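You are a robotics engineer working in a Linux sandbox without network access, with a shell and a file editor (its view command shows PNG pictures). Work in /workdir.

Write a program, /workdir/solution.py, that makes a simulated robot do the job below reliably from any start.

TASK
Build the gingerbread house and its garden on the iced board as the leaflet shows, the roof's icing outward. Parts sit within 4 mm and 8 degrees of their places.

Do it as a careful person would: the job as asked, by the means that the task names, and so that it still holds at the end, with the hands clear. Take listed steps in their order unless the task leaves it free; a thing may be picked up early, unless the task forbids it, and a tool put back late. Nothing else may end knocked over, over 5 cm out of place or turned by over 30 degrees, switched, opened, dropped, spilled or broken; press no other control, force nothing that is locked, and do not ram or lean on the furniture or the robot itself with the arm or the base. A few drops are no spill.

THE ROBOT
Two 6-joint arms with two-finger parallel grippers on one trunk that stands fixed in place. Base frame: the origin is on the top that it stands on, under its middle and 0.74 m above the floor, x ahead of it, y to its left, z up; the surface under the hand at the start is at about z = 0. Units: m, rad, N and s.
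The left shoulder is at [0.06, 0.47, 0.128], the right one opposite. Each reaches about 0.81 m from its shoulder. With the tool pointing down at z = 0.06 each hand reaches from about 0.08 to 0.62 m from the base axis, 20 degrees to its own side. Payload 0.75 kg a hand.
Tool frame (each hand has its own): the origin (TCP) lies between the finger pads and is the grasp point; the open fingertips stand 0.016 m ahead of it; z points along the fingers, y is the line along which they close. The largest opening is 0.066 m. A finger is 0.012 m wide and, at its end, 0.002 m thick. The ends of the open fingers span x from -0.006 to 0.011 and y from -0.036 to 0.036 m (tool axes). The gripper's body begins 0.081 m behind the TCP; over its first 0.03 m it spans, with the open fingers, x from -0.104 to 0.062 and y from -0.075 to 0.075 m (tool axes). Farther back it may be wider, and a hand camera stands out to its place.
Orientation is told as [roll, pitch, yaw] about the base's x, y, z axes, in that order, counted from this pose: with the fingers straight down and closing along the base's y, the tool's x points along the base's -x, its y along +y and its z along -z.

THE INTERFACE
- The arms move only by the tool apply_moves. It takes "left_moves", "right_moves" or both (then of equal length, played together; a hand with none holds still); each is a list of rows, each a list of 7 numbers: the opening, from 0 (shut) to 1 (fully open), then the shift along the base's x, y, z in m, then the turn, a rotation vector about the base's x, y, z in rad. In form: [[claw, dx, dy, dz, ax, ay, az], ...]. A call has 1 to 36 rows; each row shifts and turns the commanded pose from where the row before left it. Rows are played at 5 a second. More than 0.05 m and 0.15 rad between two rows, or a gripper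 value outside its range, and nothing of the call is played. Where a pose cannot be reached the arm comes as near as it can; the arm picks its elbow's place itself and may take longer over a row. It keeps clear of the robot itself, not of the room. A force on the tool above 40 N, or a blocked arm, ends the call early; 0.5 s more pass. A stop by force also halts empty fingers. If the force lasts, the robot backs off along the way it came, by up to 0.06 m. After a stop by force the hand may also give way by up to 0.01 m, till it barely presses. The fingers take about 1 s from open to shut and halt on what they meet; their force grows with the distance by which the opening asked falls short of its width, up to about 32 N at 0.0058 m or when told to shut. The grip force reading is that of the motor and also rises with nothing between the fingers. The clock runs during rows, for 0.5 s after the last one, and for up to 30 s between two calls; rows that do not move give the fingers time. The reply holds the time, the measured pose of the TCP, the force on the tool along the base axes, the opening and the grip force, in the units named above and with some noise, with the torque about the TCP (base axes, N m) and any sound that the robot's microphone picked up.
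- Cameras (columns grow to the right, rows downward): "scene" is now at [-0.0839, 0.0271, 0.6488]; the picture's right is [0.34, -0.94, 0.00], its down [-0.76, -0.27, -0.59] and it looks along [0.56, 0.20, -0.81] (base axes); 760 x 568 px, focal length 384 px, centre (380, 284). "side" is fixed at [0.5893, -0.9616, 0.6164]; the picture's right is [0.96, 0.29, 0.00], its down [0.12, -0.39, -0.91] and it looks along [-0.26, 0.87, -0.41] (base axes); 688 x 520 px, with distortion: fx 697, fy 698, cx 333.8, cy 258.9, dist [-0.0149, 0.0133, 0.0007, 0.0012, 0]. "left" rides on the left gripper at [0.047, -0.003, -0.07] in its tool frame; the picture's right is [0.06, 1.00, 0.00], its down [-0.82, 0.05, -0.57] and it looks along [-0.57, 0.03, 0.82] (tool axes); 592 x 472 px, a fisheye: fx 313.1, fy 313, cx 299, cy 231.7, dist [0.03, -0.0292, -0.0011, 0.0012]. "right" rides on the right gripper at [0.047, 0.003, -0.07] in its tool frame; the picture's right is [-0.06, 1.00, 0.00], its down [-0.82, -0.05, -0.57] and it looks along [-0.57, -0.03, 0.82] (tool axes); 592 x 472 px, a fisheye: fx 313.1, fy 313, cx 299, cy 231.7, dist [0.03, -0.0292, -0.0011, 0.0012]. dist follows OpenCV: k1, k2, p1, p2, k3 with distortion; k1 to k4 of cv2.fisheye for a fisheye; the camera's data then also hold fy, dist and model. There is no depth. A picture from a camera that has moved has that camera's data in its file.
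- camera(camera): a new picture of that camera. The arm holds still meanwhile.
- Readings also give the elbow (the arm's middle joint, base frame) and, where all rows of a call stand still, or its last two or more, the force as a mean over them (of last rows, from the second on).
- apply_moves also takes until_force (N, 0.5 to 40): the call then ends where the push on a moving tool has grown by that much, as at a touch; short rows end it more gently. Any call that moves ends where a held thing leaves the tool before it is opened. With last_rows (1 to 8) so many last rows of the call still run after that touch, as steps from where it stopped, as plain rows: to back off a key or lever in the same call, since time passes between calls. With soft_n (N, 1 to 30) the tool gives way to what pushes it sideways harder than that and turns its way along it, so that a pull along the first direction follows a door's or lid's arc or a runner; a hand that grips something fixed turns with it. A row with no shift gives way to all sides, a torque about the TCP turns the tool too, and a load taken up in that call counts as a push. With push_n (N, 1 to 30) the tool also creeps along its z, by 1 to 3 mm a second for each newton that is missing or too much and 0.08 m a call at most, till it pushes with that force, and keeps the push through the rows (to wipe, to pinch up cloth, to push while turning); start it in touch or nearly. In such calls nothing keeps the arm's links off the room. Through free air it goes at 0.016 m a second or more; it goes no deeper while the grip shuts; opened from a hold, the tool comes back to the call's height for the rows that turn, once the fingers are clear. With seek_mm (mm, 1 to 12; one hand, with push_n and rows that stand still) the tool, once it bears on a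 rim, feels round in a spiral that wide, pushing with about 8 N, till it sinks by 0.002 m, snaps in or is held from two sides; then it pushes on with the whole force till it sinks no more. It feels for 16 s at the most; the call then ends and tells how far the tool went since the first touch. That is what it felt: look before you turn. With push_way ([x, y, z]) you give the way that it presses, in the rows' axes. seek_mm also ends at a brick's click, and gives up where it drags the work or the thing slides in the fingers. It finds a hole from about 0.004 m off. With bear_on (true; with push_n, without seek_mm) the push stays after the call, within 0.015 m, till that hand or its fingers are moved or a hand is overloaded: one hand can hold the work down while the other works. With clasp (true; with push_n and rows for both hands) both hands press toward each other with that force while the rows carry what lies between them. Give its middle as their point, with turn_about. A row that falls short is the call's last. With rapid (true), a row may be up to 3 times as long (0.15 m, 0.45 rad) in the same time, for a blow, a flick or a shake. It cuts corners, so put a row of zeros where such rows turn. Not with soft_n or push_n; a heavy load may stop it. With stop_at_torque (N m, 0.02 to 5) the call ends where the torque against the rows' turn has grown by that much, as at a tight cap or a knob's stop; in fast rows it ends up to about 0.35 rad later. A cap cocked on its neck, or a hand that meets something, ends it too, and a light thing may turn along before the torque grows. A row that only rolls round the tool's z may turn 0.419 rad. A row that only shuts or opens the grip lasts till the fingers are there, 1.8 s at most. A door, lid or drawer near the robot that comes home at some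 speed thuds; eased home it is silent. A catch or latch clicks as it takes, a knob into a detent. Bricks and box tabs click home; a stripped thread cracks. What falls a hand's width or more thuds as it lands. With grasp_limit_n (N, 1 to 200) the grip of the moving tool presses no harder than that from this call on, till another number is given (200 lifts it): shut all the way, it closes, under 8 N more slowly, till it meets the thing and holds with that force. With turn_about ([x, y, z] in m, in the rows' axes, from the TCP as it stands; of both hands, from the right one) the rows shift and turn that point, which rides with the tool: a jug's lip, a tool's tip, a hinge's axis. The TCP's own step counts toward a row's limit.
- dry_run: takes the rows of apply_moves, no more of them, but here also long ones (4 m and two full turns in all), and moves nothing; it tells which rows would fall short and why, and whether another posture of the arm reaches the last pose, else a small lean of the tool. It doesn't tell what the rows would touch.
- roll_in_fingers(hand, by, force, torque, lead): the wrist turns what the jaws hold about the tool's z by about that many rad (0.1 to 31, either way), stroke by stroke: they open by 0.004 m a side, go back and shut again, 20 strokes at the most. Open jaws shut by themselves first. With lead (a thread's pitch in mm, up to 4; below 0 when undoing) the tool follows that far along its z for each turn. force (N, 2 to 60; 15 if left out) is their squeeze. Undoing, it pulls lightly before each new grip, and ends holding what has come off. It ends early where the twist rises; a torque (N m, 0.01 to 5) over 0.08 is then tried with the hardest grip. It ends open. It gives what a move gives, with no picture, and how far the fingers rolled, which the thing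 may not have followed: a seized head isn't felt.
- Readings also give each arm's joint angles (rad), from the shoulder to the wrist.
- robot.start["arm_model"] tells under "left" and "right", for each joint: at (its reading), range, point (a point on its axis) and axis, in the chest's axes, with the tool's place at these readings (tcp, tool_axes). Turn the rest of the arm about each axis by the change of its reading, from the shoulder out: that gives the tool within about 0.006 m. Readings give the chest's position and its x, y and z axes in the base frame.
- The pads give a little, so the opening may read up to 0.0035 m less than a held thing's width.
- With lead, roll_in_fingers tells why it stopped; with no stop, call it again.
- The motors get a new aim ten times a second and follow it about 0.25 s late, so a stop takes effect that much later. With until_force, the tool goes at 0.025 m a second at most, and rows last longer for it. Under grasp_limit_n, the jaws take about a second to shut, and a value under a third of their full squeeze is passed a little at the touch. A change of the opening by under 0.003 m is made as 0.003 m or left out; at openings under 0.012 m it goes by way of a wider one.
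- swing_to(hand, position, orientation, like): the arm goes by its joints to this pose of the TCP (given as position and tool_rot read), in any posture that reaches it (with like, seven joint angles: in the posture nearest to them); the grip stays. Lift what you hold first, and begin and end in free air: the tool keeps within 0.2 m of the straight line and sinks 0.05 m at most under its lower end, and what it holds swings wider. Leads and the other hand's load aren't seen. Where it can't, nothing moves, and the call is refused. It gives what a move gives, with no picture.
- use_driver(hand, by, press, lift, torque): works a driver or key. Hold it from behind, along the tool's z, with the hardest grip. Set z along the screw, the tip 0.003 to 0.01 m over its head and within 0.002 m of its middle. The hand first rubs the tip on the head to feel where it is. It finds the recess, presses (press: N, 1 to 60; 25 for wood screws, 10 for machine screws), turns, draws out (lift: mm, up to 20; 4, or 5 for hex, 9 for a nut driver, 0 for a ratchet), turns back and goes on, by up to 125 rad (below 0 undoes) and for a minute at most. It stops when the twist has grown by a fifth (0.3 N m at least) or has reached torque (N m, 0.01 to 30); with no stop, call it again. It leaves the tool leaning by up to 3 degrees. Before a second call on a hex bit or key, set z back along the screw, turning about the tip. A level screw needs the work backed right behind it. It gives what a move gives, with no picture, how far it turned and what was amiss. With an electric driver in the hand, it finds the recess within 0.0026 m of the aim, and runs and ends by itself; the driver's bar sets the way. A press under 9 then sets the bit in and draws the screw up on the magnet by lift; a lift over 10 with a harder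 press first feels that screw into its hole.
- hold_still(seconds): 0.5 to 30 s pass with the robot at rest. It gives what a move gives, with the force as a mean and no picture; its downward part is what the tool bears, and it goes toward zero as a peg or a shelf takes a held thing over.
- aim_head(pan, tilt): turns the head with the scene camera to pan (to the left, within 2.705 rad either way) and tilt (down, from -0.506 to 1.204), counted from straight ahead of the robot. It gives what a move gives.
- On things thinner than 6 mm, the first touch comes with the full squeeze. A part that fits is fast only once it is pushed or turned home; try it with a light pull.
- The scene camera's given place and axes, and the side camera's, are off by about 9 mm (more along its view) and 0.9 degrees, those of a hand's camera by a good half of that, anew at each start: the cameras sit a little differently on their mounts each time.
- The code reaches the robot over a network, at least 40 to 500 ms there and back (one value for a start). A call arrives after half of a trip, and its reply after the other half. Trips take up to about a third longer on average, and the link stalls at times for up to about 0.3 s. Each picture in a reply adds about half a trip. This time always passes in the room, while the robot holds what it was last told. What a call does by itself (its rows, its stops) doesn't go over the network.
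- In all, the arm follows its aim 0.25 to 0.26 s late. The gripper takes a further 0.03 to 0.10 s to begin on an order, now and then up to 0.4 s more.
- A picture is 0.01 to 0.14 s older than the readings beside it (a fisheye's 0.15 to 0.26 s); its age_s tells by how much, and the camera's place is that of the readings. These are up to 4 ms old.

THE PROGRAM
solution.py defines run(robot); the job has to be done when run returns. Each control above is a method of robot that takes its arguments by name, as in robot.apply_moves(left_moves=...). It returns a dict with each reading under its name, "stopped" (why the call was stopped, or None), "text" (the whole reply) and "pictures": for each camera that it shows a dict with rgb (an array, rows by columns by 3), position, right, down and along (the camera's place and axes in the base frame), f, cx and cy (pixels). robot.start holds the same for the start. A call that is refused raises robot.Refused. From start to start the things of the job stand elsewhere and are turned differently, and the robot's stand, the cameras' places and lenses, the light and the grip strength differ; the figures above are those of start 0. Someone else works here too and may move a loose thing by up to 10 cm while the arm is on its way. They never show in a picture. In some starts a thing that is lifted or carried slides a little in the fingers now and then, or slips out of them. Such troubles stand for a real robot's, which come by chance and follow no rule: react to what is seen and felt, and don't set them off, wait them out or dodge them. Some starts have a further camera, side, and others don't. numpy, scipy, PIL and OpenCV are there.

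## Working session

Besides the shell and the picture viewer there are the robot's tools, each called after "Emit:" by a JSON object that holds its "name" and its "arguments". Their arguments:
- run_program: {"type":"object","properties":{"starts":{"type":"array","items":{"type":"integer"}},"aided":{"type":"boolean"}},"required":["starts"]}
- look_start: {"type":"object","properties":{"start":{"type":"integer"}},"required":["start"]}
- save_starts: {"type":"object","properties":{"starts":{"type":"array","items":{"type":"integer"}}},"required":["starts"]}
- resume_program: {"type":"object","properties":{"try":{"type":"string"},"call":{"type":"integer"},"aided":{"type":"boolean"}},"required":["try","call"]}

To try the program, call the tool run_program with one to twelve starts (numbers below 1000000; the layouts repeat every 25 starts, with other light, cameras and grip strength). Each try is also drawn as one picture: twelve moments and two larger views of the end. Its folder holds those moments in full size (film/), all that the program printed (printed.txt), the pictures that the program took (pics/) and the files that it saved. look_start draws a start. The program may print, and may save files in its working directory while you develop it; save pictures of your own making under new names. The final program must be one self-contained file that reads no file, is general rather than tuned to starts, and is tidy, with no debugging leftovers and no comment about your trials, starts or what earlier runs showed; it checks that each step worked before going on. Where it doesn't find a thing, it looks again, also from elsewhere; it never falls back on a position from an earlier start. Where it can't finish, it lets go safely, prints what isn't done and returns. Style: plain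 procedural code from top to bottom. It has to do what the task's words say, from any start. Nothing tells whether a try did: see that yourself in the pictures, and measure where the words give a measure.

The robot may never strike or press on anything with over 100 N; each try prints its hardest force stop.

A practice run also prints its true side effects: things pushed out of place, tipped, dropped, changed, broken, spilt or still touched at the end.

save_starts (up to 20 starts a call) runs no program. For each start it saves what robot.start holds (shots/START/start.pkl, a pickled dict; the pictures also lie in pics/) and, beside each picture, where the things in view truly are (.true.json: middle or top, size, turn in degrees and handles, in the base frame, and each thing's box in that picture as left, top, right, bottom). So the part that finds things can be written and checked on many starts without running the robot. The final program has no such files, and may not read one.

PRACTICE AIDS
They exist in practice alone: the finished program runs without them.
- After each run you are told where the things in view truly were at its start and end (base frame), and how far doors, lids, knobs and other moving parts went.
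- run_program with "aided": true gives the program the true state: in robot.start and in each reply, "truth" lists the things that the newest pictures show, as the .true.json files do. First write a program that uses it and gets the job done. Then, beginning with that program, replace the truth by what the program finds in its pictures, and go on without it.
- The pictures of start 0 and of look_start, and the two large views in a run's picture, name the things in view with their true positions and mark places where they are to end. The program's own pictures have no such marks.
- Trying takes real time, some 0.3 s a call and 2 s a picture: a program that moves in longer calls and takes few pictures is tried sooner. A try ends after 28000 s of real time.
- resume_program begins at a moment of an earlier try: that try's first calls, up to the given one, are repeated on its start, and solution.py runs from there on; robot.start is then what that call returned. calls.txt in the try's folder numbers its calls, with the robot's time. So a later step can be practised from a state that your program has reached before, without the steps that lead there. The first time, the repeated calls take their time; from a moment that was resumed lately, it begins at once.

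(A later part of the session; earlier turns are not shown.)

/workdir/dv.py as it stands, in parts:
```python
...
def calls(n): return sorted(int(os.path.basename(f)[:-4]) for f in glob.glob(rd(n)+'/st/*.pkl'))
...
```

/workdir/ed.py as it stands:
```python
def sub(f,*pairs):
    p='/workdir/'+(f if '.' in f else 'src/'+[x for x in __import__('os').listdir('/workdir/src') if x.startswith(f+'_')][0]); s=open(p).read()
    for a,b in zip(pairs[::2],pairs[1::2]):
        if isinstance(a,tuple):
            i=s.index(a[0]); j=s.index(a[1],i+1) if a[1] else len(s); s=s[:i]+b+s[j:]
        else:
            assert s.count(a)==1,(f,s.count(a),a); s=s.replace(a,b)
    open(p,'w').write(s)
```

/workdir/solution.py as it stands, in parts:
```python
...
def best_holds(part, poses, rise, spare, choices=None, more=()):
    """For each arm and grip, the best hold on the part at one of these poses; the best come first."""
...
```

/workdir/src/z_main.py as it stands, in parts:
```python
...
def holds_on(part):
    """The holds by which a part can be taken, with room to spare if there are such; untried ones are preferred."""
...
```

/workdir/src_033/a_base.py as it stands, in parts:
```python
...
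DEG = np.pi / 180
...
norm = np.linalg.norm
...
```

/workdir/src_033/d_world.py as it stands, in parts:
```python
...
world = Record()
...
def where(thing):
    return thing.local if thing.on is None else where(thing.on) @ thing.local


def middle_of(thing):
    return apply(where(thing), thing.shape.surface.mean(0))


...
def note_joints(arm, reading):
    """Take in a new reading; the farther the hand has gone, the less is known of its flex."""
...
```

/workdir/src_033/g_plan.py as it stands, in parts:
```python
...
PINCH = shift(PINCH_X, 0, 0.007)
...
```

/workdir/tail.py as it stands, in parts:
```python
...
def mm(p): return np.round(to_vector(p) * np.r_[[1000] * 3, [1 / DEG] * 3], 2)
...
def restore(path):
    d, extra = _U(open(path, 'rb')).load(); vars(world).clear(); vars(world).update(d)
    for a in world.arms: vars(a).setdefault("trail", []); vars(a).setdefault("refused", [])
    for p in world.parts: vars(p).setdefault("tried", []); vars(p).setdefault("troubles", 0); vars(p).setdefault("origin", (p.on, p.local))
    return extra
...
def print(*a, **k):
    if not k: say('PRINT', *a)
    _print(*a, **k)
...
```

```bash
cd /workdir && grep -v "fingers\|sight.*\(board\|rack\)" runs/037_start63510/log.txt | cut -c1-210 | head -120
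```

```text
[196] === CK 196 find_again window gable on None t 3
[197] travel left [357.9 388.7 300.5] err [ 0.5  0.1 -0.7 -0.3 -0.1  0.1] cpu 0.0
[198] FALLEN 198 window gable True [347.6 408.9  60.4  36.5 -43.5 -92.2] None
[199] travel left [382.2 373.5 104.2] err [-0.6 -0.1  0.2  0.8  0.3  0.1] cpu 0.1
[200]   sight 200l window gable ok 119/0.81s2 119/0.81s2 119/0.81s2 119/0.82s2 [-1.8  0.4 -0.9 -0.1  0.3 -0.3] eye10,9,6
[201] travel left [406.5 459.1 132.2] err [-1.4  0.9  1.6 -0.5  0.1 -0.7] cpu 0.1
[202]   sight 202l window gable NO 112/0.59s-1 112/0.59s-1 112/0.59s-1 112/0.59s-1 eye-7,14,12
[203] travel left [369.  441.4 189.4] err [ 1.5 -0.7 -0.7 -0.1  0.3  0.3] cpu 0.0
[204]   sight 204l window gable ok 144/0.69s1 144/0.69s1 144/0.69s1 144/0.69s1 [-0.9  0.7 -1.1  0.2  0.1 -0.1] eye-3,14,20
[204] === CK 204 take window gable left grip [  23.9    0.    90.    -0.  -150.    -0. ] cost 9.2 t 27
[205] travel left [385.7 404.8 101.6] err [ 1.3 -0.7  0.   0.4 -0.  -0.1] cpu 0.0
[206]   sight 206l window gable ok 144/0.83s0 [ 0.6 -0.3 -0.2  0.1 -0.  -0.1] eye-1,-10,12
[209] travel left [311.6 468.1 106.4] err [-1.2 -6.1 -3.5  0.5 -0.   0.7] cpu 1.4
[210]   sight 210l window gable NO 80/0.58s-1 eye4,0,21
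[211]    glide l err [-5.7 -9.5 -4.3  2.4 -1.6  0.4] F [-0.6, 4.3, 28.9]
[212]    glide l err [-5.5 -6.4 -3.   1.4 -1.6  0. ] F [1.0, 6.8, 30.0]
[213]    glide l err [-4.  -4.8 -2.6  1.1 -1.1  0.7] F [1.9, 7.5, 33.0]
[214] REPLY stopped in row 5 (left hand): the force on the tool passed its limit at 40 N (the readings are from after the stop); the commanded pose is now the measured one []
[215] PRINT window gable: the left arm was stopped: stopped in row 5 (left hand): the force on the tool passed its limit at 40 N (the readings are from after the stop); the commanded pose is now the measured on
[216]    glide l err [-0.6  2.4  0.9 -0.3 -0.1  0.1] F [0.7, -1.5, -7.1]
[216] === CK 216 take window gable left grip [-20.2   0.   91.3   0.  135.    0. ] cost 8.3 t 51
[217] travel left [334.8 446.2 163.5] err [ 1.8 -1.  -3.3  0.2 -0.  -0.2] cpu 0.0
[218]   sight 218l window gable ok 180/0.81s40 179/0.81s42 179/0.81s42 179/0.81s43 [-0.1  0.3 -0.5 -2.4  0.   0.1] eye1,-9,22
[221] travel left [298.3 363.5  97.8] err [ 8.2 -7.2 -5.1  1.4  1.4 -0.5] cpu 2.3
[222]   sight 222l window gable NO 47/0.52s-1 eye-13,0,13
[223]    glide l err [ 3.3 -5.8 -5.9  1.6  1.1  0.4] F [-2.0, -13.2, 21.7]
[224]    glide l err [ 2.5 -4.6 -4.7  1.1  1.1  0.3] F [-1.7, -17.6, 29.3]
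[225] REPLY stopped in row 3 (left hand): the force on the tool passed its limit at 40 N (the readings are from after the stop); the commanded pose is now the measured one []
[226] PRINT window gable: the left arm was stopped: stopped in row 3 (left hand): the force on the tool passed its limit at 40 N (the readings are from after the stop); the commanded pose is now the measured on
[227]    glide l err [ 0.4  0.2 -0.7 -0.3  0.1 -0.2] F [1.0, 1.5, -7.1]
[227] === CK 227 take window gable left grip [-30.2   0.   81.3   0.  135.    0. ] cost 8.6 t 78
[230] travel left [356.6 361.6 132.5] err [ 0.1 -0.   1.6  0.1  0.1 -0. ] cpu 0.2
[231]   sight 231l window gable NO 42/0.23s-1 134/0.72s49 134/0.72s49 135/0.73s49 eye-5,-15,10
[232] travel left [383.6 396.6 108.2] err [ 0.6  0.5  0.  -0.1  0.2  0. ] cpu 0.1
[233]   sight 233l window gable ok 53/0.28s-1 53/0.28s-1 52/0.28s-1 146/0.75s63 [12.6 -1.  -1.  -0.  -0.3 -0.3] eye0,-11,12
[236] travel left [300.6 369.8  88.4] err [ 0.6 -0.6 -4.2  0.3  0.8  0.2] cpu 4.4
[237]   sight 237l window gable ok 105/0.77s3 [ 0.1  3.   0.6  0.2 -0.1  0.4] eye-14,0,12
[238]    glide l err [ 1.3  0.3  0.2  0.3 -0.  -0.2] F [-1.1, -2.1, 5.5]
[239]    glide l err [ 1.6 -1.   0.3  0.1  0.1  0.1] F [-0.7, -5.5, 6.1]
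[240]    glide l err [-0.2 -0.2  0.6 -0.1 -0.   0.1] F [2.6, -9.3, -4.8]
[241]   sight 241l window gable NO 25/0.27s-1 eye-11,0,10
[244]    glide l err [-3.1  1.6  2.5 -0.5 -1.1 -0.2] F [-0.2, 0.8, -8.0]
[244]    closed 0.0179 0.1
[245]    glide l err [-0.5  0.5  0.2 -0.3  0.2  0. ] F [1.8, 1.2, -6.4]
[245] === CK 245 find_again window gable on None t 126
[246] travel left [288.5 310.1 263.3] err [-0.6 -1.8  1.2  0.4 -0.3  0.1] cpu 0.0
[247] FALLEN 247 window gable True [350.5 450.1  58.  -43.  -37.5  76. ] None
[248] travel left [381.8 478.3 125.1] err [ 0.6 -0.8 -0.5 -0.1  0.3 -0.1] cpu 0.1
[249]   sight 249l window gable ok 126/0.76s3 125/0.76s3 126/0.76s3 125/0.76s3 [ 0.7 -1.4 -1.2 -0.6 -0.3  0.1] eye10,-11,9
[250] travel left [326.6 384.7 176.1] err [ 0.6  1.2 -0.6 -0.2  0.2  0.1] cpu 0.1
[251]   sight 251l window gable ok 150/0.72s2 151/0.72s3 150/0.71s3 151/0.72s3 [-0.1  1.8  1.4  0.2  0.1  0.1] eye-10,-15,16
[251] === CK 251 take window gable left grip [-36.4   0.   79.5   0.  165.    0. ] cost 9.0 t 148
[252]   sight 252l window gable ok 143/0.67s0 143/0.67s0 143/0.67s0 143/0.67s0 [ 0.  -0.1  0.   0.1 -0.1 -0. ] eye10,15,16
[256] travel left [308.2 508.4 100.5] err [ 7.3  4.  -1.7 -0.8  1.4  0.6] cpu 1.8
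[257]   sight 257l window gable NO 55/0.49s-1 eye-11,0,18
[258]    glide l err [ 7.2  6.  -4.2 -1.3  1.9  0.6] F [-3.8, 7.2, 24.4]
[259]    glide l err [ 4.   6.3 -2.2 -1.2  1.1  0.3] F [0.1, 5.5, 24.2]
[260]    glide l err [ 3.5  5.7 -2.1 -1.2  1.   0.4] F [3.7, 12.2, 29.9]
[261] REPLY stopped in row 5 (left hand): the force on the tool passed its limit at 43 N (the readings are from after the stop); the commanded pose is now the measured one []
[262] PRINT window gable: the left arm was stopped: stopped in row 5 (left hand): the force on the tool passed its limit at 43 N (the readings are from after the stop); the commanded pose is now the measured on
[263]    glide l err [ 0.1 -0.9 -0.1  0.3 -0.1  0.2] F [2.7, -1.4, -6.7]
[263] === CK 263 take window gable left grip [-36.4   0.   79.5   0.  165.    0. ] cost 9.2 t 179
[268] travel left [331.  473.2 159.6] err [ 0.1  0.4  0.   0.1  0.1 -0.4] cpu 0.2
[269]   sight 269l window gable NO 148/0.71s29 150/0.72s32 150/0.72s32 149/0.72s32 eye0,14,17
[270] travel left [376.8 436.4 131.4] err [ 1.3  0.2  1.5 -0.1  0.4  0.3] cpu 0.1
[271]   sight 271l window gable NO 133/0.72s21 133/0.72s21 132/0.71s21 133/0.72s21 eye6,13,11
[272] travel left [375.3 379.5 107.8] err [-1.  -0.8 -1.4  0.2 -0.   0.1] cpu 0.1
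[273]   sight 273l window gable ok 121/0.90s14 [ 0.7 -2.9  2.9 -0.3  0.5  0.2] eye14,6,9
[276] travel left [307.3 506.1 101.8] err [ 1.6  4.1 -2.  -0.6  0.4  0.1] cpu 1.4
[277]   sight 277l window gable NO 48/0.39s-1 eye-11,0,18
[278]    glide l err [ 5.5  7.2 -2.6 -1.3  1.5  0.5] F [-4.6, 2.4, 19.9]
[279]    glide l err [ 5.4  7.5 -2.  -1.3  1.5  0.3] F [-0.2, 6.0, 22.1]
[280]    glide l err [ 5.1  6.8 -2.2 -1.2  1.4  0.2] F [1.2, 5.8, 27.6]
[281] REPLY stopped in row 5 (left hand): the force on the tool passed its limit at 46 N (the readings are from after the stop); the commanded pose is now the measured one []
[282] PRINT window gable: the left arm was stopped: stopped in row 5 (left hand): the force on the tool passed its limit at 46 N (the readings are from after the stop); the commanded pose is now the measured on
[283]    glide l err [-0.2 -1.4  1.1  0.4 -0.1  0.4] F [2.7, -0.2, -6.5]
[283] === CK 283 take window gable left grip [-36.4   0.   79.5   0.  165.    0. ] cost 9.9 t 235
[286] travel left [320.8 489.4 195.8] err [-3.5 -0.5 -1.9 -0.1  0.2 -0.6] cpu 0.3
[287]   sight 287l window gable NO 141/0.67s25 141/0.67s27 141/0.67s27 139/0.66s27 eye-3,16,20
[288] travel left [317.  424.  189.4] err [ 4.  -0.7  0.2  0.1  0.2 -0.1] cpu 0.1
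[289]   sight 289l window gable ok 178/0.79s19 178/0.79s20 177/0.79s20 177/0.79s20 [ 3.4 -4.7  2.4 -0.5 -0.1  0.4] eye8,13,21
[291] travel left [307.8 505.9 102.2] err [ 2.5  2.6 -1.4 -0.5  0.5 -0.1] cpu 0.4
[292]   sight 292l window gable NO 75/0.57s-1 eye-11,0,18
[293]    glide l err [ 5.   7.8 -3.7 -1.6  1.4  0.4] F [-1.9, 5.3, 16.4]
[294]    glide l err [ 5.1  6.3 -2.5 -1.4  1.3  0.8] F [-3.3, 1.0, 28.6]
[295]    glide l err [ 4.8  6.1 -2.4 -1.3  1.3  0.8] F [-0.7, 4.4, 26.3]
[296] REPLY stopped in row 6 (left hand): the force on the tool passed its limit at 46 N (the readings are from after the stop); the commanded pose is now the measured one []
[297] PRINT window gable: the left arm was stopped: stopped in row 6 (left hand): the force on the tool passed its limit at 46 N (the readings are from after the stop); the commanded pose is now the measured on
[298]    glide l err [1.9 0.5 0.6 0.2 0.3 0.4] F [3.1, 0.4, -6.4]
[298] === CK 298 take window gable left grip [  37.7    0.    77.6 -178.5   -0.    23.5] cost 9.6 t 275
[300] travel left [329.7 484.7 151.3] err [-3.8  0.5 -0.9 -0.1 -0.4 -0.3] cpu 0.1
[301]   sight 301l window gable NO 93/0.47s-1 132/0.66s42 132/0.66s42 133/0.66s42 eye4,-13,16
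[302] travel left [340.3 487.6 212.8] err [ 0.7 -0.5  0.6  0.   0.2 -0.1] cpu 0.0
[303]   sight 303l window gable NO 130/0.64s31 125/0.62s33 125/0.62s33 125/0.62s33 eye4,-19,19
[304] travel left [379.1 444.1 116.9] err [-0.2  2.  -0.6  0.2  0.2  0.1] cpu 0.1
[305]   sight 305l window gable NO 105/0.67s36 107/0.69s42 106/0.68s42 106/0.68s43 eye-2,-14,4
[306] travel left [357.2 384.  175.9] err [ 0.7 -0.9 -0.2 -0.3 -0.1 -0.2] cpu 0.1
[307]   sight 307l window gable ok 148/0.74s18 148/0.74s19 148/0.74s19 149/0.74s19 [-4.6  2.5 -0.4  0.   0.2  0.5] eye-13,-14,14
[310] travel left [311.3 506.5  99.7] err [ 1.6  4.5  0.4 -0.9  0.4  0.2] cpu 0.8
[311]   sight 311l window gable NO 64/0.47s-1 eye11,0,17
[312]    glide l err [ 4.5  6.2 -4.1 -1.4  1.2  0.3] F [-4.9, -0.1, 21.3]
[313]    glide l err [ 4.4  5.4 -3.4 -1.2  1.2  0.7] F [-8.4, -0.3, 28.0]
[314]    glide l err [ 4.4  5.5 -2.4 -0.8  1.3  0.5] F [-3.6, 7.1, 21.7]
[315] REPLY stopped in row 6 (left hand): the force on the tool passed its limit at 50 N (the readings are from after the stop); the commanded pose is now the measured one []
[316] PRINT window gable: the left arm was stopped: stopped in row 6 (left hand): the force on the tool passed its limit at 50 N (the readings are from after the stop); the commanded pose is now the measured on
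[317]    glide l err [ 1.1 -0.5  0.6  0.2  0.   0.2] F [6.5, 4.4, -2.3]
[317] === CK 317 take window gable left grip [  37.7    0.    77.6 -178.5   -0.    23.5] cost 9.6 t 321
[319] travel left [349.5 466.2 154.5] err [ 0.   1.9 -2.  -0.   0.4 -0.3] cpu 0.3
[320]   sight 320l window gable NO 43/0.22s-1 125/0.63s45 125/0.63s45 123/0.62s45 eye1,-15,13
[321] travel left [387.8 441.1 105.9] err [-0.1 -1.3  0.4 -0.   0.   0. ] cpu 0.1
[322]   sight 322l window gable NO 88/0.66s35 90/0.68s38 89/0.67s40 90/0.68s41 eye-4,-12,2
[323] travel left [370.8 361.8 145. ] err [-1.   1.8 -1.5  0.  -0.1 -0.2] cpu 0.0
[324]   sight 324l window gable ok 123/0.75s15 123/0.75s16 123/0.75s16 124/0.76s16 [-2.8  0.7 -3.4 -0.3  0.2  0.2] eye-16,-11,9
[327] travel left [311.1 505.4 101.3] err [ 1.   8.4 -0.5 -1.4  0.2 -0.1] cpu 0.6
[328]   sight 328l window gable NO 68/0.52s-1 eye11,0,17
[329]    glide l err [ 4.3  8.1 -4.3 -1.7  0.8  0.5] F [-2.0, -1.5, 26.5]
[330]    glide l err [ 4.7  7.  -2.4 -1.1  1.1  0.7] F [2.3, -0.8, 32.8]
[331]    glide l err [ 4.5  6.5 -2.5 -1.2  1.2  0.6] F [7.4, 6.6, 34.4]
[332] REPLY stopped in row 4 (left hand): the force on the tool passed its limit at 48 N (the readings are from after the stop); the commanded pose is now the measured one []
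[333] PRINT window gable: the left arm was stopped: stopped in row 4 (left hand): the force on the tool passed its limit at 48 N (the readings are from after the stop); the commanded pose is now the measured on
```

View /workdir/runs/037_start63510/film.png

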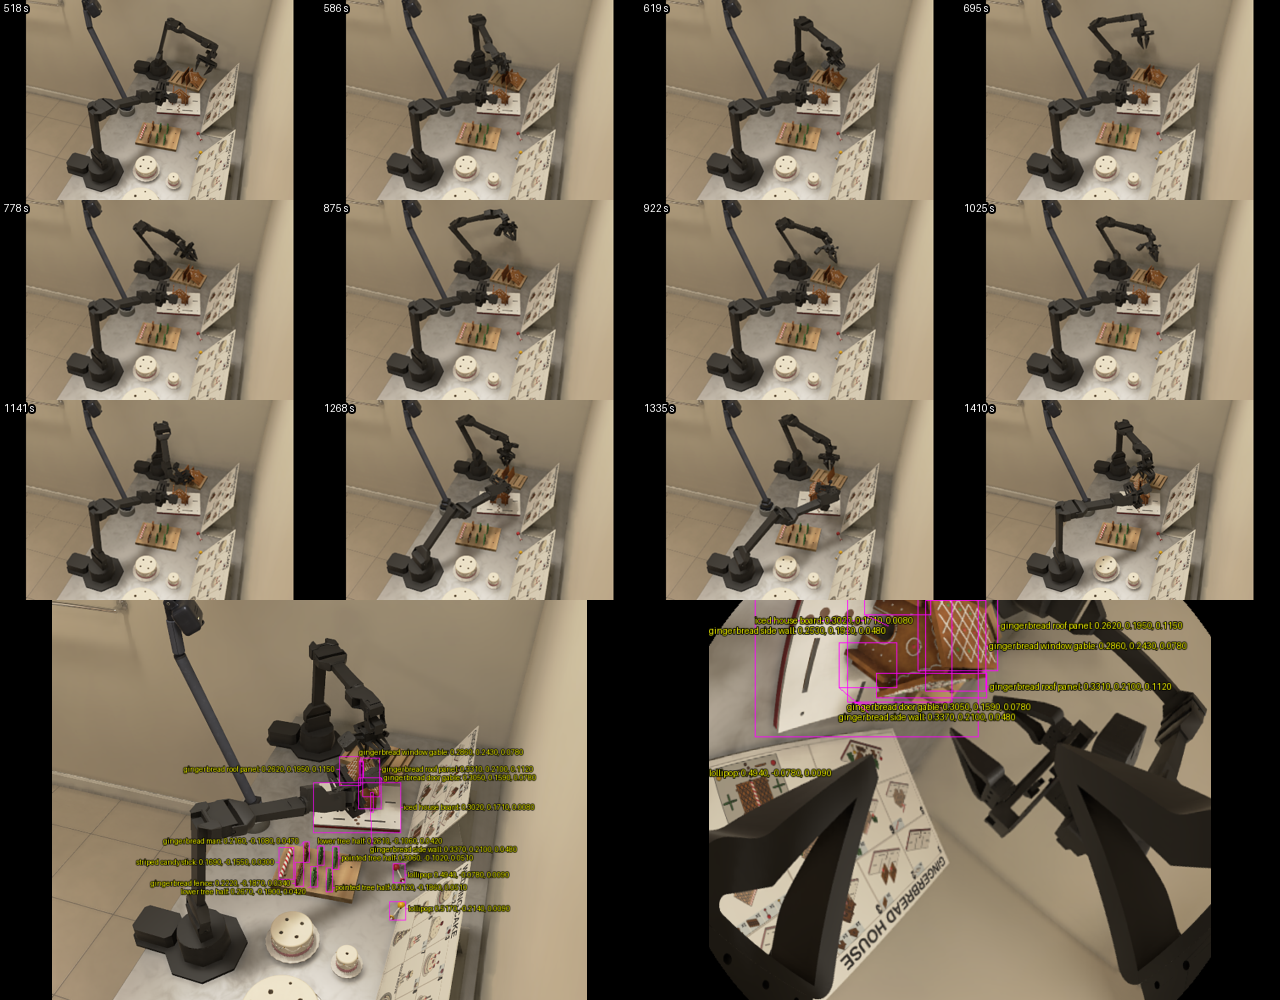

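```bash
cd /workdir && python3 - <<'E'
from ed import sub
sub('z','''    holds = holds or best_holds(part, poses, 0.02, -0.15)
''','')
E
cp final_033.py solution.py; ls runs | wc -l; for d in runs/0[123]*; do n=$(grep -c "left the tool\|slipped" $d/printed.txt 2>/dev/null); if [ "$n" != "0" ] && [ -n "$n" ]; then echo "== $d: $(grep "left the tool\|slipped" $d/printed.txt | cut -c1-60 | cut -d: -f1 | tr '\n' ';') => $(grep "Not done\|are built" $d/printed.txt | cut -c1-100)"; fi; done; ls -d runs/0[23]* | cut -d_ -f1 | uniq -c
```

```text
135
== runs/015_start17: pointed tree half; => 
== runs/016_start28: red lollipop; => Not done: ['roof panel', 'pointed tree half', 'red lollipop']
== runs/016_start30: red lollipop; => Not done: ['red lollipop']
== runs/016_start31: red lollipop; => Not done: ['side wall', 'door gable', 'window gable', 'roof panel', 'roof panel', 'candy stick', 're
== runs/016_start32: red lollipop; => Not done: ['pointed tree half', 'pointed tree half', 'red lollipop']
== runs/016_start36: red lollipop; => Not done: ['red lollipop']
== runs/023_start1205: candy stick;candy stick; => Not done: candy stick
== runs/027_start1205: side wall;lower tree half;yellow lollipop; => Not done: side wall, door gable, window gable, roof panel, roof panel, candy stick
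== runs/027_start138: side wall;door gable;pointed tree half;red lollipop; => The house and its garden are built.
== runs/027_start244: side wall;window gable;lower tree half;red lollipop; => Not done: side wall, door gable, window gable, roof panel, roof panel, candy stick, lower tree half,
== runs/027_start346: side wall;door gable;fence;candy stick; => Not done: candy stick
== runs/027_start447: side wall;pointed tree half;fence; => Not done: side wall, door gable, window gable, roof panel, roof panel, candy stick
== runs/027_start649: side wall;window gable;candy stick;gingerbread man; => Not done: gingerbread man
== runs/028_start1205: candy stick;candy stick; => 
== runs/033_start63510: window gable; => Not done: window gable, roof panel, roof panel, candy stick
      1 runs/020
      1 runs/021
     12 runs/022
     12 runs/023
      1 runs/024
      1 runs/025
      6 runs/026
      6 runs/027
      1 runs/028
     12 runs/029
     12 runs/030
      2 runs/031
     12 runs/032
     12 runs/033
      1 runs/034
      1 runs/035
      1 runs/036
      1 runs/037
```

```bash
cd /workdir && cat src/f_look.py
```

```text
# ---------------------------------------------------------------- looking around

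def viewpoints(arm, point, distances, steepest=0.25, coming=()):
    """Postures with room around them from which the camera looks at a point, between its fingers."""
    tree, found = scenery_for(arm, coming), []
    for _ in range(2500):
        way = unit(RANDOM.standard_normal(3))
        way[2] = -abs(way[2])
        if way[2] > -steepest:
            continue
        eye = from_axes(RANDOM.standard_normal(3), way, point - way * RANDOM.uniform(*distances))
        q = reach(arm, eye @ turn("x", -18 * DEG) @ inv(arm.camera.local))
        if q is not None and abs(q[3]) < 1.4 and room(arm, [q], WIDEST, tree)[0] > 0.028:
            found.append(q)
            if len(found) == 40:
                break
    return found


def view_worth(arm, q, things):
    """How much a picture from a posture would add to what is known of a part, and of its place on a second thing."""
    view, tool = Record(**vars(arm.lens)), forward(arm.name, q)
    view.pose = tool @ arm.camera.local
    mask_hands(view, tool, WIDEST)
    part, noise, worth = things[0], 0, 0
    for thing in things:
        (edges, own), pose = figure(thing), where(thing)
        slope = contour(view, edges, pose, in_the_way(thing) + [(a, pose @ b, c, d) for a, b, c, d in own]).slope
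        information = slope.T @ slope * 300 / (60 + len(slope)) + inv(spread(8, 8))
        noise += carried(inv(where(part)) @ pose, inv(information) + blur_of(view, thing))
        worth += 3 * np.log(min(len(slope) + 1, 60 if thing is part else 150))
    prior = doubt(part, things[1] if things[1:] else arm.camera) + part.leeway / 25
    return worth - 2 * is_edge_on(view, part) - np.linalg.slogdet(inv(inv(prior) + inv(noise)) + spread(0.25, 0.4))[1]


def look(arm, *things):
    """Take a picture and learn from it; tells for each of the things whether it shows."""
    view = photograph(arm)
    return [sight(view, thing) for thing in things]


def watch(arm, things, coming=(), views=1):
    """Bring a free hand's camera to where it sees things well, and look, till each has shown in so many views."""
    middle = middle_of(things[0])
    options = viewpoints(arm, middle, (0.13, 0.25), 0.1, coming)
    options += viewpoints(arm, middle, (0.25, 0.42), 0.1, coming)[:20]
    if room(arm, [arm.q], WIDEST, scenery_for(arm, coming))[0] > 0.025 and arm.opening == WIDEST:
        options.append(arm.q)
    seen = np.zeros(len(things), int)
    for _ in range(views + 3):
        if not options or seen.min() >= views:
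            break
        best = max(options, key=lambda q: view_worth(arm, q, things) - 0.3 * norm(q - arm.q))
        with suppress(NoWay):
            if best is not arm.q:
                travel(arm, best, WIDEST)
            seen += look(arm, *things[::-1])[::-1]
        options = [q for q in options if apart(forward(arm.name, q), forward(arm.name, best))[0] > 0.05]
    return seen > 0


def nearest_arm(part):
    """The free hand that is nearest to a part."""
    return min(world.arms, key=lambda arm: (bool(load_of(arm)), norm(SHOULDER[arm.name] - middle_of(part))))


def look_down(point):
    """A picture of a spot on the table from high above, by the nearer free hand that can take one."""
    for arm in sorted(world.arms, key=lambda arm: norm(SHOULDER[arm.name][:2] - point[:2])):
        options = [] if load_of(arm) else viewpoints(arm, np.r_[point[:2], 0], (0.33, 0.42), 0.85)
        options.sort(key=lambda q: norm(q - arm.q) + 4 * (forward(arm.name, q) @ arm.camera.local)[2, 2])
        for q in options[:3]:
            with suppress(NoWay):
                travel(arm, q, WIDEST)
                return photograph(arm)
    return None


def spots_around(point, step):
    return [point[:2] + step * np.array(way) for way in ((0, 0), (0, 0), (0, 1), (0, -1), (1, 0), (-1, 0))]


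def find_fixture(thing, near):
    """Find the board, the rack or the tray, looking from one place after another."""
    headings = heading(thing.local) + np.arange(-25, 26) * 3 * DEG if is_found(thing) else np.arange(120) * 3 * DEG
    for spot in spots_around(near, 0.11):
        view = look_down(spot)
        if view:
            sight_fingers(view)
            if discover(view, thing, spot, 0.15, headings, 120):
                return view
    raise Trouble(f"the {thing.name} can't be found")


def sight_fixtures(view):
    for thing in (world.board, world.rack, world.tray):
        if is_found(thing):
            sight(view, thing)


def calibrate(views):
    """Learn the errors of the joints and the cameras' mounts from pictures taken in very different postures."""
    for arm, things in zip(world.arms, ((world.board, world.rack), (world.tray, world.board))):
        taken = [arm.q]
        for k in range(6):
            options = viewpoints(arm, where(things[k % 2])[:3, 3], (0.28, 0.42), 0.55)
            if options:
                taken.append(max(options, key=lambda q: min(norm((q - done) * (2, 2, 2, 1, 1, 0.4)) for done in taken)))
                travel(arm, taken[-1], (WIDEST, 0.04, WIDEST)[k % 3])
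                views.append(photograph(arm))
                sight_fingers(views[-1])
                sight_fixtures(views[-1])
        travel(arm, arm.home, WIDEST)
    world.covariance = world.first_covariance.copy()
    for view in views:
        recall(view)
        sight_fingers(view)
        sight_fixtures(view)


def recall(view):
    """Bring the arms' model to where they stood for a view."""
    for arm, reading in zip(world.arms, view.readings):
        note_joints(arm, reading)
    view.pose = where(view.arm.camera)
    mask_hands(view, where(view.arm), view.gap)


def is_lollipop(part):
    return part.shape in LOLLIPOPS.values()


def is_screened(part, eye, points):
    """Whether another thing is between the eye and any of some points."""
    return any(hits(shape, place, eye, points, False).any() for shape, place, _, _ in in_the_way(part))


def spot_lollipop(view, part, share):
    """Search a view for a lollipop that rests on something, with its collar and its ball in sight."""
    results = []
    for pose in lying_lollipops(view, part.shape.cue):
        collar, ball = apply(pose, np.outer((0.011, 0.057), UP))
        rests = all(end[2] < 0.016 or is_screened(part, end, [end - 0.016 * UP]) for end in (collar, ball))
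        if rests and not is_screened(part, view.pose[:3, 3], [collar, ball]):
            results.append(fit(view, part.shape.edges, pose, 2 * LYING + shakiness(view, pose)))
    result = max(results, key=lambda each: each.count * each.share, default=None)
    if not (result and is_good(result, 20, share)):
        return False
    put(part, None, result.pose, 4 * LYING, LYING)
    absorb(view, part, result)
    return True


def fallen_poses(view, part, spot):
    """Poses in which a part may have come to rest near a spot: lying anyhow, or toppled across its slot."""
    poses = []
    for level, lean in product((0, 0.02), [90] if part.shape is STICK else range(-60, 121, 15)):
        resting = turn("x", lean * DEG) @ shift(*-part.shape.surface.mean(0))
        resting = shift(z=level - apply(resting, part.shape.surface)[:, 2].min()) @ resting
        headings = np.arange(0, 360, 6) * DEG if lean > 60 else heading(where(part)) + np.arange(-12, 13, 6) * DEG
        if level or lean > 60:
            places = search([view], moved_edges(resting, part.shape.edges), spot, 0.12, headings)
            poses += [place @ resting for place in places[:3]]
    return poses


def has_room(part, pose):
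    """Whether a part could be at a pose without running into the other things."""
    points = apply(pose, part.shape.surface)
    others = [apply(where(other), other.shape.surface) for other in world.parts if other is not part and not other.lost]
    taken = (cKDTree(np.vstack(others)).query(points)[0] < 0.0025) | (points[:, 2] < -0.004)
    for fixture in (world.board, world.rack, world.tray):
        taken |= (abs(apply(inv(where(fixture)), points)) < fixture.shape.surface.max(0) - 0.003).all(1)
    return taken.mean() < 0.2


def spot_fallen(view, part, spot):
    """Search a view for a part that has fallen near a spot."""
    (edges, own), unsure = figure(part), spread(4, 5, part.shape.surface.mean(0))
    results = [fit(view, edges, pose, unsure + shakiness(view, pose), in_the_way(part), own)
               for pose in fallen_poses(view, part, spot)]
    results = [each for each in results if is_good(each, 30) and has_room(part, each.pose)]
    if results:
        result = max(results, key=lambda each: each.count * each.share ** 2)
        put(part, None, result.pose, unsure, unsure / 6)
        absorb(view, part, result)
    return bool(results)


def put_out_of_sight(part):
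    """Keep only a part's last place and heading, below the table, where it is in nothing's way."""
    put(part, None, shift(*middle_of(part)[:2], -1) @ turn("z", heading(where(part))), LYING)


def find_loose(part):
    """Find a part that lies somewhere, looking from one place after another, and make sure of it from nearer by."""
    near, before = middle_of(part)[:2], (part.on, part.local, part.leeway)
    everywhere = sorted(product((0.17, 0.42), (-0.2, 0.0, 0.2, 0.4)), key=lambda spot: norm(near - spot))
    for spot in spots_around(near, 0.05)[1:] + list(np.array(everywhere)):
        put_out_of_sight(part)
        view = look_down(spot)
        if view and (spot_lollipop(view, part, 0.5) if is_lollipop(part) else spot_fallen(view, part, spot)):
            part.lost = not watch(nearest_arm(part), [part], views=2)[0]
        if not part.lost:
            return
        put(part, *before)


def find_side_wall(views):
    """Measure where the table meets the wall behind the rack, by the step in colour along that line."""
    first = max(0.56, apply(where(world.rack), RACK.surface)[:, 1].max() + 0.01)
    lines_y = np.arange(first, 0.85, 0.002)
    points = box(np.arange(100, 560, 6), lines_y / MM, [0]).reshape(-1, len(lines_y), 3)
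    total, weight = np.zeros(len(lines_y)), np.full(len(lines_y), 2)
    for view in views:
        spots = pixels(view, points)
        shown = in_frame(view, spots) & (sample(view.hidden, spots, 0) == 0)
        for part in stock(world.rack):
            shown[shown] = ~hits(part.shape, where(part), view.pose[:3, 3], points[shown], False)
        slopes = gaussian_filter1d(np.log(sample(view.rgb, spots) + 12), 1.5, axis=1, order=1)
        steps = np.ma.median(np.ma.array(slopes, mask=~np.dstack([shown] * 3)), 0).filled(0)
        enough = shown.sum(0) >= 20
        total += enough * norm(steps - gaussian_filter1d(steps, 6, axis=0), axis=1)
        weight += enough
    strength = total / weight
    world.side_wall = lines_y[strength.argmax()] + 0.006 if strength.max() > 0.008 else max(world.side_wall, first)


def survey():
    """Find everything, with the hands kept high until the arms' errors are known."""
    for arm in world.arms[::-1]:
        travel(arm, arm.home, WIDEST)
    views = [find_fixture(thing, near) for thing, near in
             ((world.board, (0.27, 0.18)), (world.rack, (0.33, 0.46)), (world.tray, (0.3, -0.12)))]
    calibrate(views)
    for part, view in product(world.parts[-2:], views[::-1]):
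        recall(view)
        if part.lost:
            part.lost = not spot_lollipop(view, part, 0.75)
        else:
            sight(view, part)
    for near in ((0.56, 0.15), (0.6, -0.3)):
        leaflet_pose = search(views, LEAFLET.edges, np.array(near), 0.15, np.arange(-108, -70, 3) * DEG)[0]
        add_thing("leaflet", LEAFLET, None, leaflet_pose, NUDGE)
    set_gap(world.arms[0], WIDEST, 1)
    find_side_wall(views)
    for part in world.parts[-2:]:
        if part.lost:
            find_loose(part)
    world.floor = 0.0
```

```bash
cd /workdir && cat > t16.py <<'E'
import re,glob,numpy as np
rows=[]
for f in sorted(glob.glob('runs/03[0127]_*/log.txt'))+sorted(glob.glob('runs/029_*/log.txt')):
    tag=''
    for l in open(f):
        if '=== CK' in l: tag=l.split('CK')[1][:40].strip()
        m=re.match(r'\[(\d+)\]    glide (\S+) err \[(.*?)\] F \[(.*?)\]',l)
        if m:
            e=np.array(m[3].split(),float); F=np.array(m[4].split(','),float)
            rows.append((f.split('/')[1],int(m[1]),m[2],np.linalg.norm(e[:3]),np.linalg.norm(F),tag))
free=[r for r in rows if '*' not in r[2] and not r[0].startswith('037')]
e=np.array([r[3] for r in free]); F=np.array([r[4] for r in free])
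print(len(free),np.percentile(e,[50,90,99,99.9]),np.percentile(F,[50,90,99,99.9]))
for r in sorted(free,key=lambda r:-r[4])[:25]: print(r[0],r[1],r[2],round(r[3],1),round(r[4]),r[5])
t=[r for r in rows if '*' in r[2]]; print('touch',len(t),np.percentile([r[4] for r in t],[50,90,99,100]))
E
python3 t16.py
```

```text
6824 [ 1.44568323  2.9816103   5.72659527 10.1063233 ] [ 6.98927692 16.14087942 22.9862176  25.92665114]
029_start6112 300 l 2.3 27 291 take lower tree half left grip [-13
032_start8421 268 l 1.5 27 252 take candy stick left grip [-3.5  0
030_start7818 449 r 3.7 27 439 set_down pointed tree half right q
032_start9109 384 r 3.5 26 369 set_down lower tree half right q [1
029_start6112 732 l 2.0 26 723 take red lollipop left grip [ -3.4
030_start7919 567 r 1.6 26 560 set_down pointed tree half right q
032_start9109 459 r 1.4 26 451 set_down pointed tree half right q
030_start7818 455 r 0.6 26 439 set_down pointed tree half right q
029_start5733 260 l 1.4 26 253 take candy stick left grip [-3.5  0
032_start8505 442 r 2.4 26 431 set_down pointed tree half right q
032_start8619 433 r 1.6 25 424 set_down pointed tree half right q
030_start7205 451 r 3.8 25 444 set_down pointed tree half right q
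030_start7009 441 r 0.6 25 434 set_down pointed tree half right q
030_start7919 568 r 1.8 25 560 set_down pointed tree half right q
032_start9109 385 r 0.5 25 369 set_down lower tree half right q [1
032_start9217 439 r 0.9 25 429 set_down pointed tree half right q
029_start5226 489 r 7.5 25 473 set_down pointed tree half right q
030_start7818 450 r 1.3 25 439 set_down pointed tree half right q
032_start8824 372 r 0.7 25 357 set_down lower tree half right q [1
030_start7613 261 r 1.0 25 247 set_down candy stick right q [1.4 0
030_start8122 248 l 2.2 25 241 take candy stick left grip [-3.5  0
032_start9217 365 r 1.1 25 351 set_down lower tree half right q [1
029_start5604 523 r 2.3 25 513 set_down pointed tree half right q
030_start7306 452 l 3.9 24 439 take pointed tree half left grip [
030_start7919 570 r 1.2 24 560 set_down pointed tree half right q
touch 2431 [ 9.36696322 16.10310529 23.87036791 36.96295443]
```

```bash
cd /workdir && for f in exp4.py exp5.py exp6.py; do echo "## $f"; head -50 $f; done; for d in runs/027*; do echo "== $d"; grep "FALLEN.*True" $d/log.txt | cut -c1-150 | awk '{k=$4$5; if(!(k in s)){s[k]=1; print}}'; done
```

```text
## exp4.py
def survey(): pass
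def build(): pass
def experiment():
    world.floor=0; arm=world.arms[0]; R=world.robot
    travel(arm.other,arm.other.home); travel(arm,arm.home)
    def rep(tag,r=None):
        if r: take_readings(r); say(tag,r['stopped'],[l for l in r['text'].split('\n') if ':' not in l[:22] or 'reach' in l][:4])
        say('   reading-sent',mm(inv(arm.sent)@forward('left',arm.reading)),'q',np.round(arm.reading,2).tolist())
    bad=np.array([-1.67,-0.0,2.78,0.99,1.17,-2.65])
    up=inverse('left',shift(z=.1)@forward('left',bad),bad)
    for mode in ('keep','swing','swing2'):
        arm.sag=SAG
        follow(arm,between(arm,arm.q,up,.03)); rep('up')
        try: glide(arm,forward('left',bad),step=.005)
        except Trouble as t: rep(str(t),DEV.reply)
        r=R.apply_moves(left_moves=[[1,0,0,0,0,0,0]]*2); rep('still',r)
        if mode=='swing':
            try: r=R.swing_to(hand='left',position=r['left_position'],orientation=r['left_tool_rot'],like=r['left_joint angles']); rep('swing',r)
            except R.Refused as e: say('refused',e)
        if mode=='swing2':
            try: r=R.swing_to(hand='left',position=list(np.add(r['left_position'],(0,0,.015))),orientation=r['left_tool_rot'],like=r['left_joint angles']); arm.sent=shift(z=.015)@arm.sent; rep('swing',r)
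            except R.Refused as e: say('refused',e)
        try: glide(arm,forward('left',up),step=.004)
        except Trouble as t: rep(str(t),DEV.reply)
        rep('lifted'); say((arm.sag-SAG)*1000)
        try: follow(arm,between(arm,arm.q,arm.home,.03)); rep('home');  say((arm.sag-SAG)*1000)
        except Trouble as t: rep(str(t),DEV.reply)
        r=R.hold_still(seconds=.5); take_readings(r); aim_at_reading(arm)
        r=R.swing_to(hand='left',position=r['left_position'],orientation=r['left_tool_rot'],like=r['left_joint angles']); rep('resync',r)
## exp5.py
def build(): pass
def experiment():
    rng=np.random.default_rng(int(world.robot.start['left_position'][0]*1e4)); H=[0]
    def dropper(arm):
        glide(arm,shift(z=H[0])@where(arm),step=.008); set_gap(arm,load_of(arm).grip.gap+.004,4); raise KeyError
    globals()['lift']=dropper
    for k in [int(rng.integers(2)),3,6,int(rng.integers(7,9)),int(rng.integers(11,13))]:
        part=world.parts[k]; H[0]=float(rng.choice([.03,.05,.075,.075])); before=where(part); src=part.on,part.local
        try: next_step(part)
        except KeyError: pass
        except Trouble as t: say('TROUBLE',t); back_off(); continue
        arm=part.on; put(part,*src,IN_SLOT); glide(arm,where(arm)@shift(z=-.04))
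        v=look_down(before[:3,3]); t=true_of(part)
        say('DROP',v.call,part.name,H[0],t and (apply(inv(before),t['centre'])*1000,t['centre'],t['tilt']))
## exp6.py
_lift=lift; _take=take; _build=build
def build():
    rng=np.random.default_rng(int(world.robot.start['left_position'][0]*1e4))
    DEV.todo={int(k):float(rng.choice([.03,.05,.075,.075,.09])) for k in [rng.integers(2),rng.integers(2,4),rng.integers(6,11),rng.integers(11,15)]}
    say('DROPS',DEV.todo); _build()
def lift(arm):
    part=load_of(arm); k=world.parts.index(part) if part else -1
    if k in getattr(DEV,'todo',{}):
        h=DEV.todo.pop(k); glide(arm,shift(z=h)@where(arm),step=.008); set_gap(arm,part.grip.gap+.004,4); set_gap(arm,0,3)
        say('DROP',part.name,h); return
    _lift(arm)
== runs/027_start1205
[120] FALLEN 109 side wall True [297.9 462.4  47.4 -43.5  43.8 -84.7] ([0.297, 0.462, 0.05], 35)
[164] FALLEN 160 lower tree half True [ 292.6 -104.6   44.8  -30.3  -12.1  -60.4] ([0.294, -0.105, 0.044], 32)
== runs/027_start138
[71] FALLEN 67 side wall True [188.7 422.4  47.5  18.4 -18.6 -90.4] ([0.187, 0.424, 0.049], 24)
== runs/027_start244
[221] FALLEN 211 window gable True [375.1 432.3  57.7  35.7 -44.7 -93.5] ([0.362, 0.438, 0.057], 50)
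[501] FALLEN 497 roof panel True [ 336.2  100.    51.    -1.7   -0.2 -179.1] ([0.376, 0.17, 0.023], 90)
[754] FALLEN 750 lower tree half True [ 298.4 -187.9   41.3   26.4  -32.5  -96.6] ([0.291, -0.184, 0.04], 37)
[1742] FALLEN 1738 pointed tree half True [ 354.1 -105.4   50.8   12.1  -14.6 -102.1] ([0.346, -0.102, 0.05], 17)
[1856] FALLEN 1852 fence True [ 273.9 -166.7   23.6   74.5   57.9   58.8] ([0.266, -0.164, 0.023], 92)
== runs/027_start346
[102] FALLEN 98 side wall True [268.1 461.3  46.6 -12.7  12.9 -91.6] ([0.263, 0.462, 0.047], 16)
[801] FALLEN 795 roof panel True [303.6 460.9  49.5  -7.8   8.1 -92. ] ([0.3, 0.462, 0.05], 10)
[901] FALLEN 897 candy stick True [275.3 -77.6  24.8  88.3 -14.9 -13.8] ([0.274, -0.077, 0.026], 85)
== runs/027_start447
[100] FALLEN 94 side wall True [212.2 426.2  10.   67.   74.3  74.2] ([0.258, 0.452, 0.049], 34)
[328] FALLEN 324 fence True [ 245.8 -104.5   34.5   18.2  -19.3  -88.7] ([0.254, -0.102, 0.033], 22)
== runs/027_start649
[100] FALLEN 96 side wall True [224.8 436.2  37.2  55.  -38.7 -63.7] ([0.221, 0.435, 0.038], 63)
[431] FALLEN 421 candy stick True [147.9 -45.   19.2  51.9  71.9  89.3] ([0.149, -0.044, 0.019], 160)
[687] FALLEN 678 gingerbread man True [265.4  37.7  10.6  82.7 -52.7 -83. ] ([0.263, 0.038, 0.011], 87)
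```

```bash
cd /workdir && for d in runs/023_start1205 runs/028_start1205 runs/015_start17; do echo "== $d"; grep -v "fingers [0-9]\|  sight" $d/log.txt | grep -B6 -A2 "REPLY.*left the tool\|slipped" | cut -c1-170 | head -50; done; grep -c "turned in the fingers\|swung" runs/0[23]*/printed.txt | grep -v ":0"
```

```text
== runs/023_start1205
[261] travel left [ 203.2 -152.6   72.4] err [-0.   0.8 -1.5 -0.3 -0.  -0. ] cpu 0.0
[263]    glide l err [ 0.2 -1.1  0.9 -0.1  0.   0.2] F [-3.6, 16.7, 0.7]
[264]    glide l err [ 2.  -0.2  0.4 -0.   0.1  0.2] F [-3.6, 17.3, 0.9]
[265]    glide l err [-1.6  0.7 -0.3  0.1 -0.1 -0.2] F [-2.6, 19.7, -1.1]
[266]    glide l err [-1.  -0.5 -1.1  0.   0.1 -0.2] F [2.6, -13.4, -3.1]
[268]    closed 0.0106 26.4
[269] REPLY stopped in row 11 (left hand): the held thing left the tool; the commanded pose is now the measured one []
[269] PRINT candy stick: the left arm was stopped: stopped in row 11 (left hand): the held thing left the tool; the commanded pose is now the measured one
[269] === CK 269 set_down candy stick left q [-1.1  0.   1.9  0.5  1.2 -1.4] t 930
[270] travel left [303.3 161.1 208.5] err [ -6.2  -0.7 -11.1   0.1  -1.7   0.1] cpu 0.1
[270] PRINT candy stick: it slipped out of the fingers
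[271]    glide l err [-1.3 -2.3 -1.3 -0.1 -0.1  0.1] F [0.6, -0.3, -4.9]
[271] PRINT candy stick: it can't be found
== runs/028_start1205
[258] travel left [148.6  33.3 194.3] err [ 2.1  1.4 -2.1  0.1  0.3  0. ] cpu 0.1
[261] travel left [ 201.7 -153.1   73.2] err [ 0.  -0.7 -2.3  0.   0.  -0.2] cpu 0.0
[263]    glide l err [-1.8 -1.4  0.5  0.2 -0.2 -0.1] F [-2.9, 18.5, -2.0]
[264]    glide l err [ 0.9 -0.1 -0.  -0.   0.3 -0. ] F [3.5, -22.0, -1.4]
[265]    glide l err [ 0.8 -0.2 -0.2 -0.2  0.1  0.2] F [-2.9, 14.5, 1.1]
[267]    closed 0.0106 26.1
[268] REPLY stopped in row 10 (left hand): the held thing left the tool; the commanded pose is now the measured one []
[269] PRINT candy stick: the left arm was stopped: stopped in row 10 (left hand): the held thing left the tool; the commanded pose is now the measured one
[269] === CK 269 find_again candy stick on tray t 727
--
[276] travel left [ 202.4 -152.1   69.5] err [ 1.2  0.8 -0.2  0.   0.2 -0.2] cpu 0.0
[278]    glide l err [-1.2  1.1 -0.5 -0.  -0.3  0.1] F [-0.7, 5.7, 1.4]
[279]    glide l err [-1.1 -1.7 -0.   0.  -0.3  0.2] F [-2.6, 20.1, -0.2]
[280]    glide l err [-0.1 -1.5 -0.8 -0.2  0.3  0.2] F [2.1, -16.6, -4.7]
[281]    glide l err [ 0.5  1.1 -0.5  0.2 -0.1  0. ] F [3.9, -23.6, -2.7]
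[283]    closed 0.0106 26.2
[284] REPLY stopped in row 11 (left hand): the held thing left the tool; the commanded pose is now the measured one []
[285] PRINT candy stick: the left arm was stopped: stopped in row 11 (left hand): the held thing left the tool; the commanded pose is now the measured one
[285] === CK 285 find_again candy stick on tray t 775
== runs/015_start17
[381]    glide r err [ 0.1 -1.5  0.5 -0.   0.1 -0.2] F [-9.5, -8.8, -6.0]
[382]    glide r err [ 0.4  1.1  0.8 -0.   0.1 -0. ] F [1.3, 0.6, 4.7]
[383]    glide r err [-1.6  0.2  1.4  0.2 -0.6  0.2] F [10.9, 12.2, 4.3]
[385]    closed 0.0023 33.4
[387]    glide l err [-0.6  0.4  1.6  0.1 -0.1 -0.5] F [0.4, -1.8, -5.5]
[388] travel left [297.  299.3 273.7] err [ 3.  -0.7 -3.7  0.1 -0.4  1. ] cpu 0.0
[388] PRINT pointed tree half: it slipped out of the fingers
[388] PRINT pointed tree half: it can't be found
[388] PRINT pointed tree half: it can't be found
```

```bash
cd /workdir && cat > t17.py <<'E'
from dv import *
import time
CASES=[('027_start1205',120,0),('027_start1205',164,7),('027_start138',71,0),('027_start244',221,3),('027_start244',754,8),('027_start244',1742,10),('027_start244',1856,12),('027_start346',102,1),('027_start447',100,1),('027_start447',328,12),('027_start649',100,0),('027_start649',687,11)]
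def case(run,call):
    cs=[c for c in calls(run) if c>call]; 
    name=[l for l in open(f'runs/{run}/log.txt') if l.startswith(f'[{call}] FALLEN') and 'True' in l][0]
    for c in cs[:8][::-1]:
        restore(f'runs/{run}/st/{c}.pkl')
        ps=[p for p in world.parts if p.on is None and p.name in name and where(p)[2,3]>-.5]
        if ps: break
    for a in world.arms: note_joints(a,a.home)
    ps[0].lost=False
    return ps[0]
if __name__=='__main__':
  for run,call,k in CASES:
    try: part=case(run,call)
    except Exception as e: print(run,call,'ERR',e); continue
    tilt=np.arccos(where(part)[2,2])/DEG; roll=np.arcsin(where(part)[2,0])/DEG
    try: hs=holds_on(part); s=f'{len(hs)} holds, best {hs[0].cost:.1f} {hs[0].arm.name} {mm(hs[0].grip.pose@PINCH)} w{hs[0].grip.width}'
    except Trouble as e: s=str(e)
    print(run,call,part.name,f'tilt {tilt:.0f} roll {roll:.0f}',middle_of(part)*1000,s)
E
python3 t17.py
```

```text
027_start1205 120 side wall tilt 90 roll -2 [247.4 448.5  15.8] it is out of reach
027_start1205 164 lower tree half tilt 31 roll -24 [ 292.8 -104.4   43.3] 24 holds, best 1.0 right [-11.6   0.   37.9 180.    0.    0. ] w0.006
027_start138 71 side wall tilt 24 roll -0 [189.  422.2  48.4] 7 holds, best 2.0 left [  34.6    0.    57.4   -0.  -135.    -0. ] w0.006
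027_start244 221 window gable tilt 50 roll -0 [381.9 432.   48.8] 1 holds, best 4.8 left [-53.    0.   64.9   0.  120.    0. ] w0.006
027_start244 754 lower tree half tilt 23 roll 0 [ 293.7 -177.8   40. ] 30 holds, best 3.6 right [  5.8   0.   31.9 180.    0.    0. ] w0.006
027_start244 1742 pointed tree half tilt 17 roll 0 [ 356.2 -106.3   42.9] 100 holds, best 0.2 right [  0.   0.  64.   0. 180.   0.] w0.006
027_start244 1856 fence tilt 99 roll -4 [ 273.9 -166.3   23.3] it is out of reach
027_start346 102 side wall tilt 16 roll -0 [268.1 461.7  47.1] 13 holds, best 4.7 left [  -4.4    0.    70.9 -178.5   -0.    23.5] w0.006
027_start447 100 side wall tilt 91 roll 1 [212.9 426.6  10.1] it is out of reach
027_start447 328 fence tilt 23 roll 0 [ 246.2 -104.1   33.5] 95 holds, best 0.7 right [  0.4   0.   29.3 180.    0.    0. ] w0.006
027_start649 100 side wall tilt 63 roll -1 [224.  435.6  37.6] 1 holds, best 2.0 left [ 54.4   6.5  65.   69.3 -69.3  69.3] w0.015300000000000001
027_start649 687 gingerbread man tilt 87 roll -21 [265.3  37.7  10.5] it is out of reach
```

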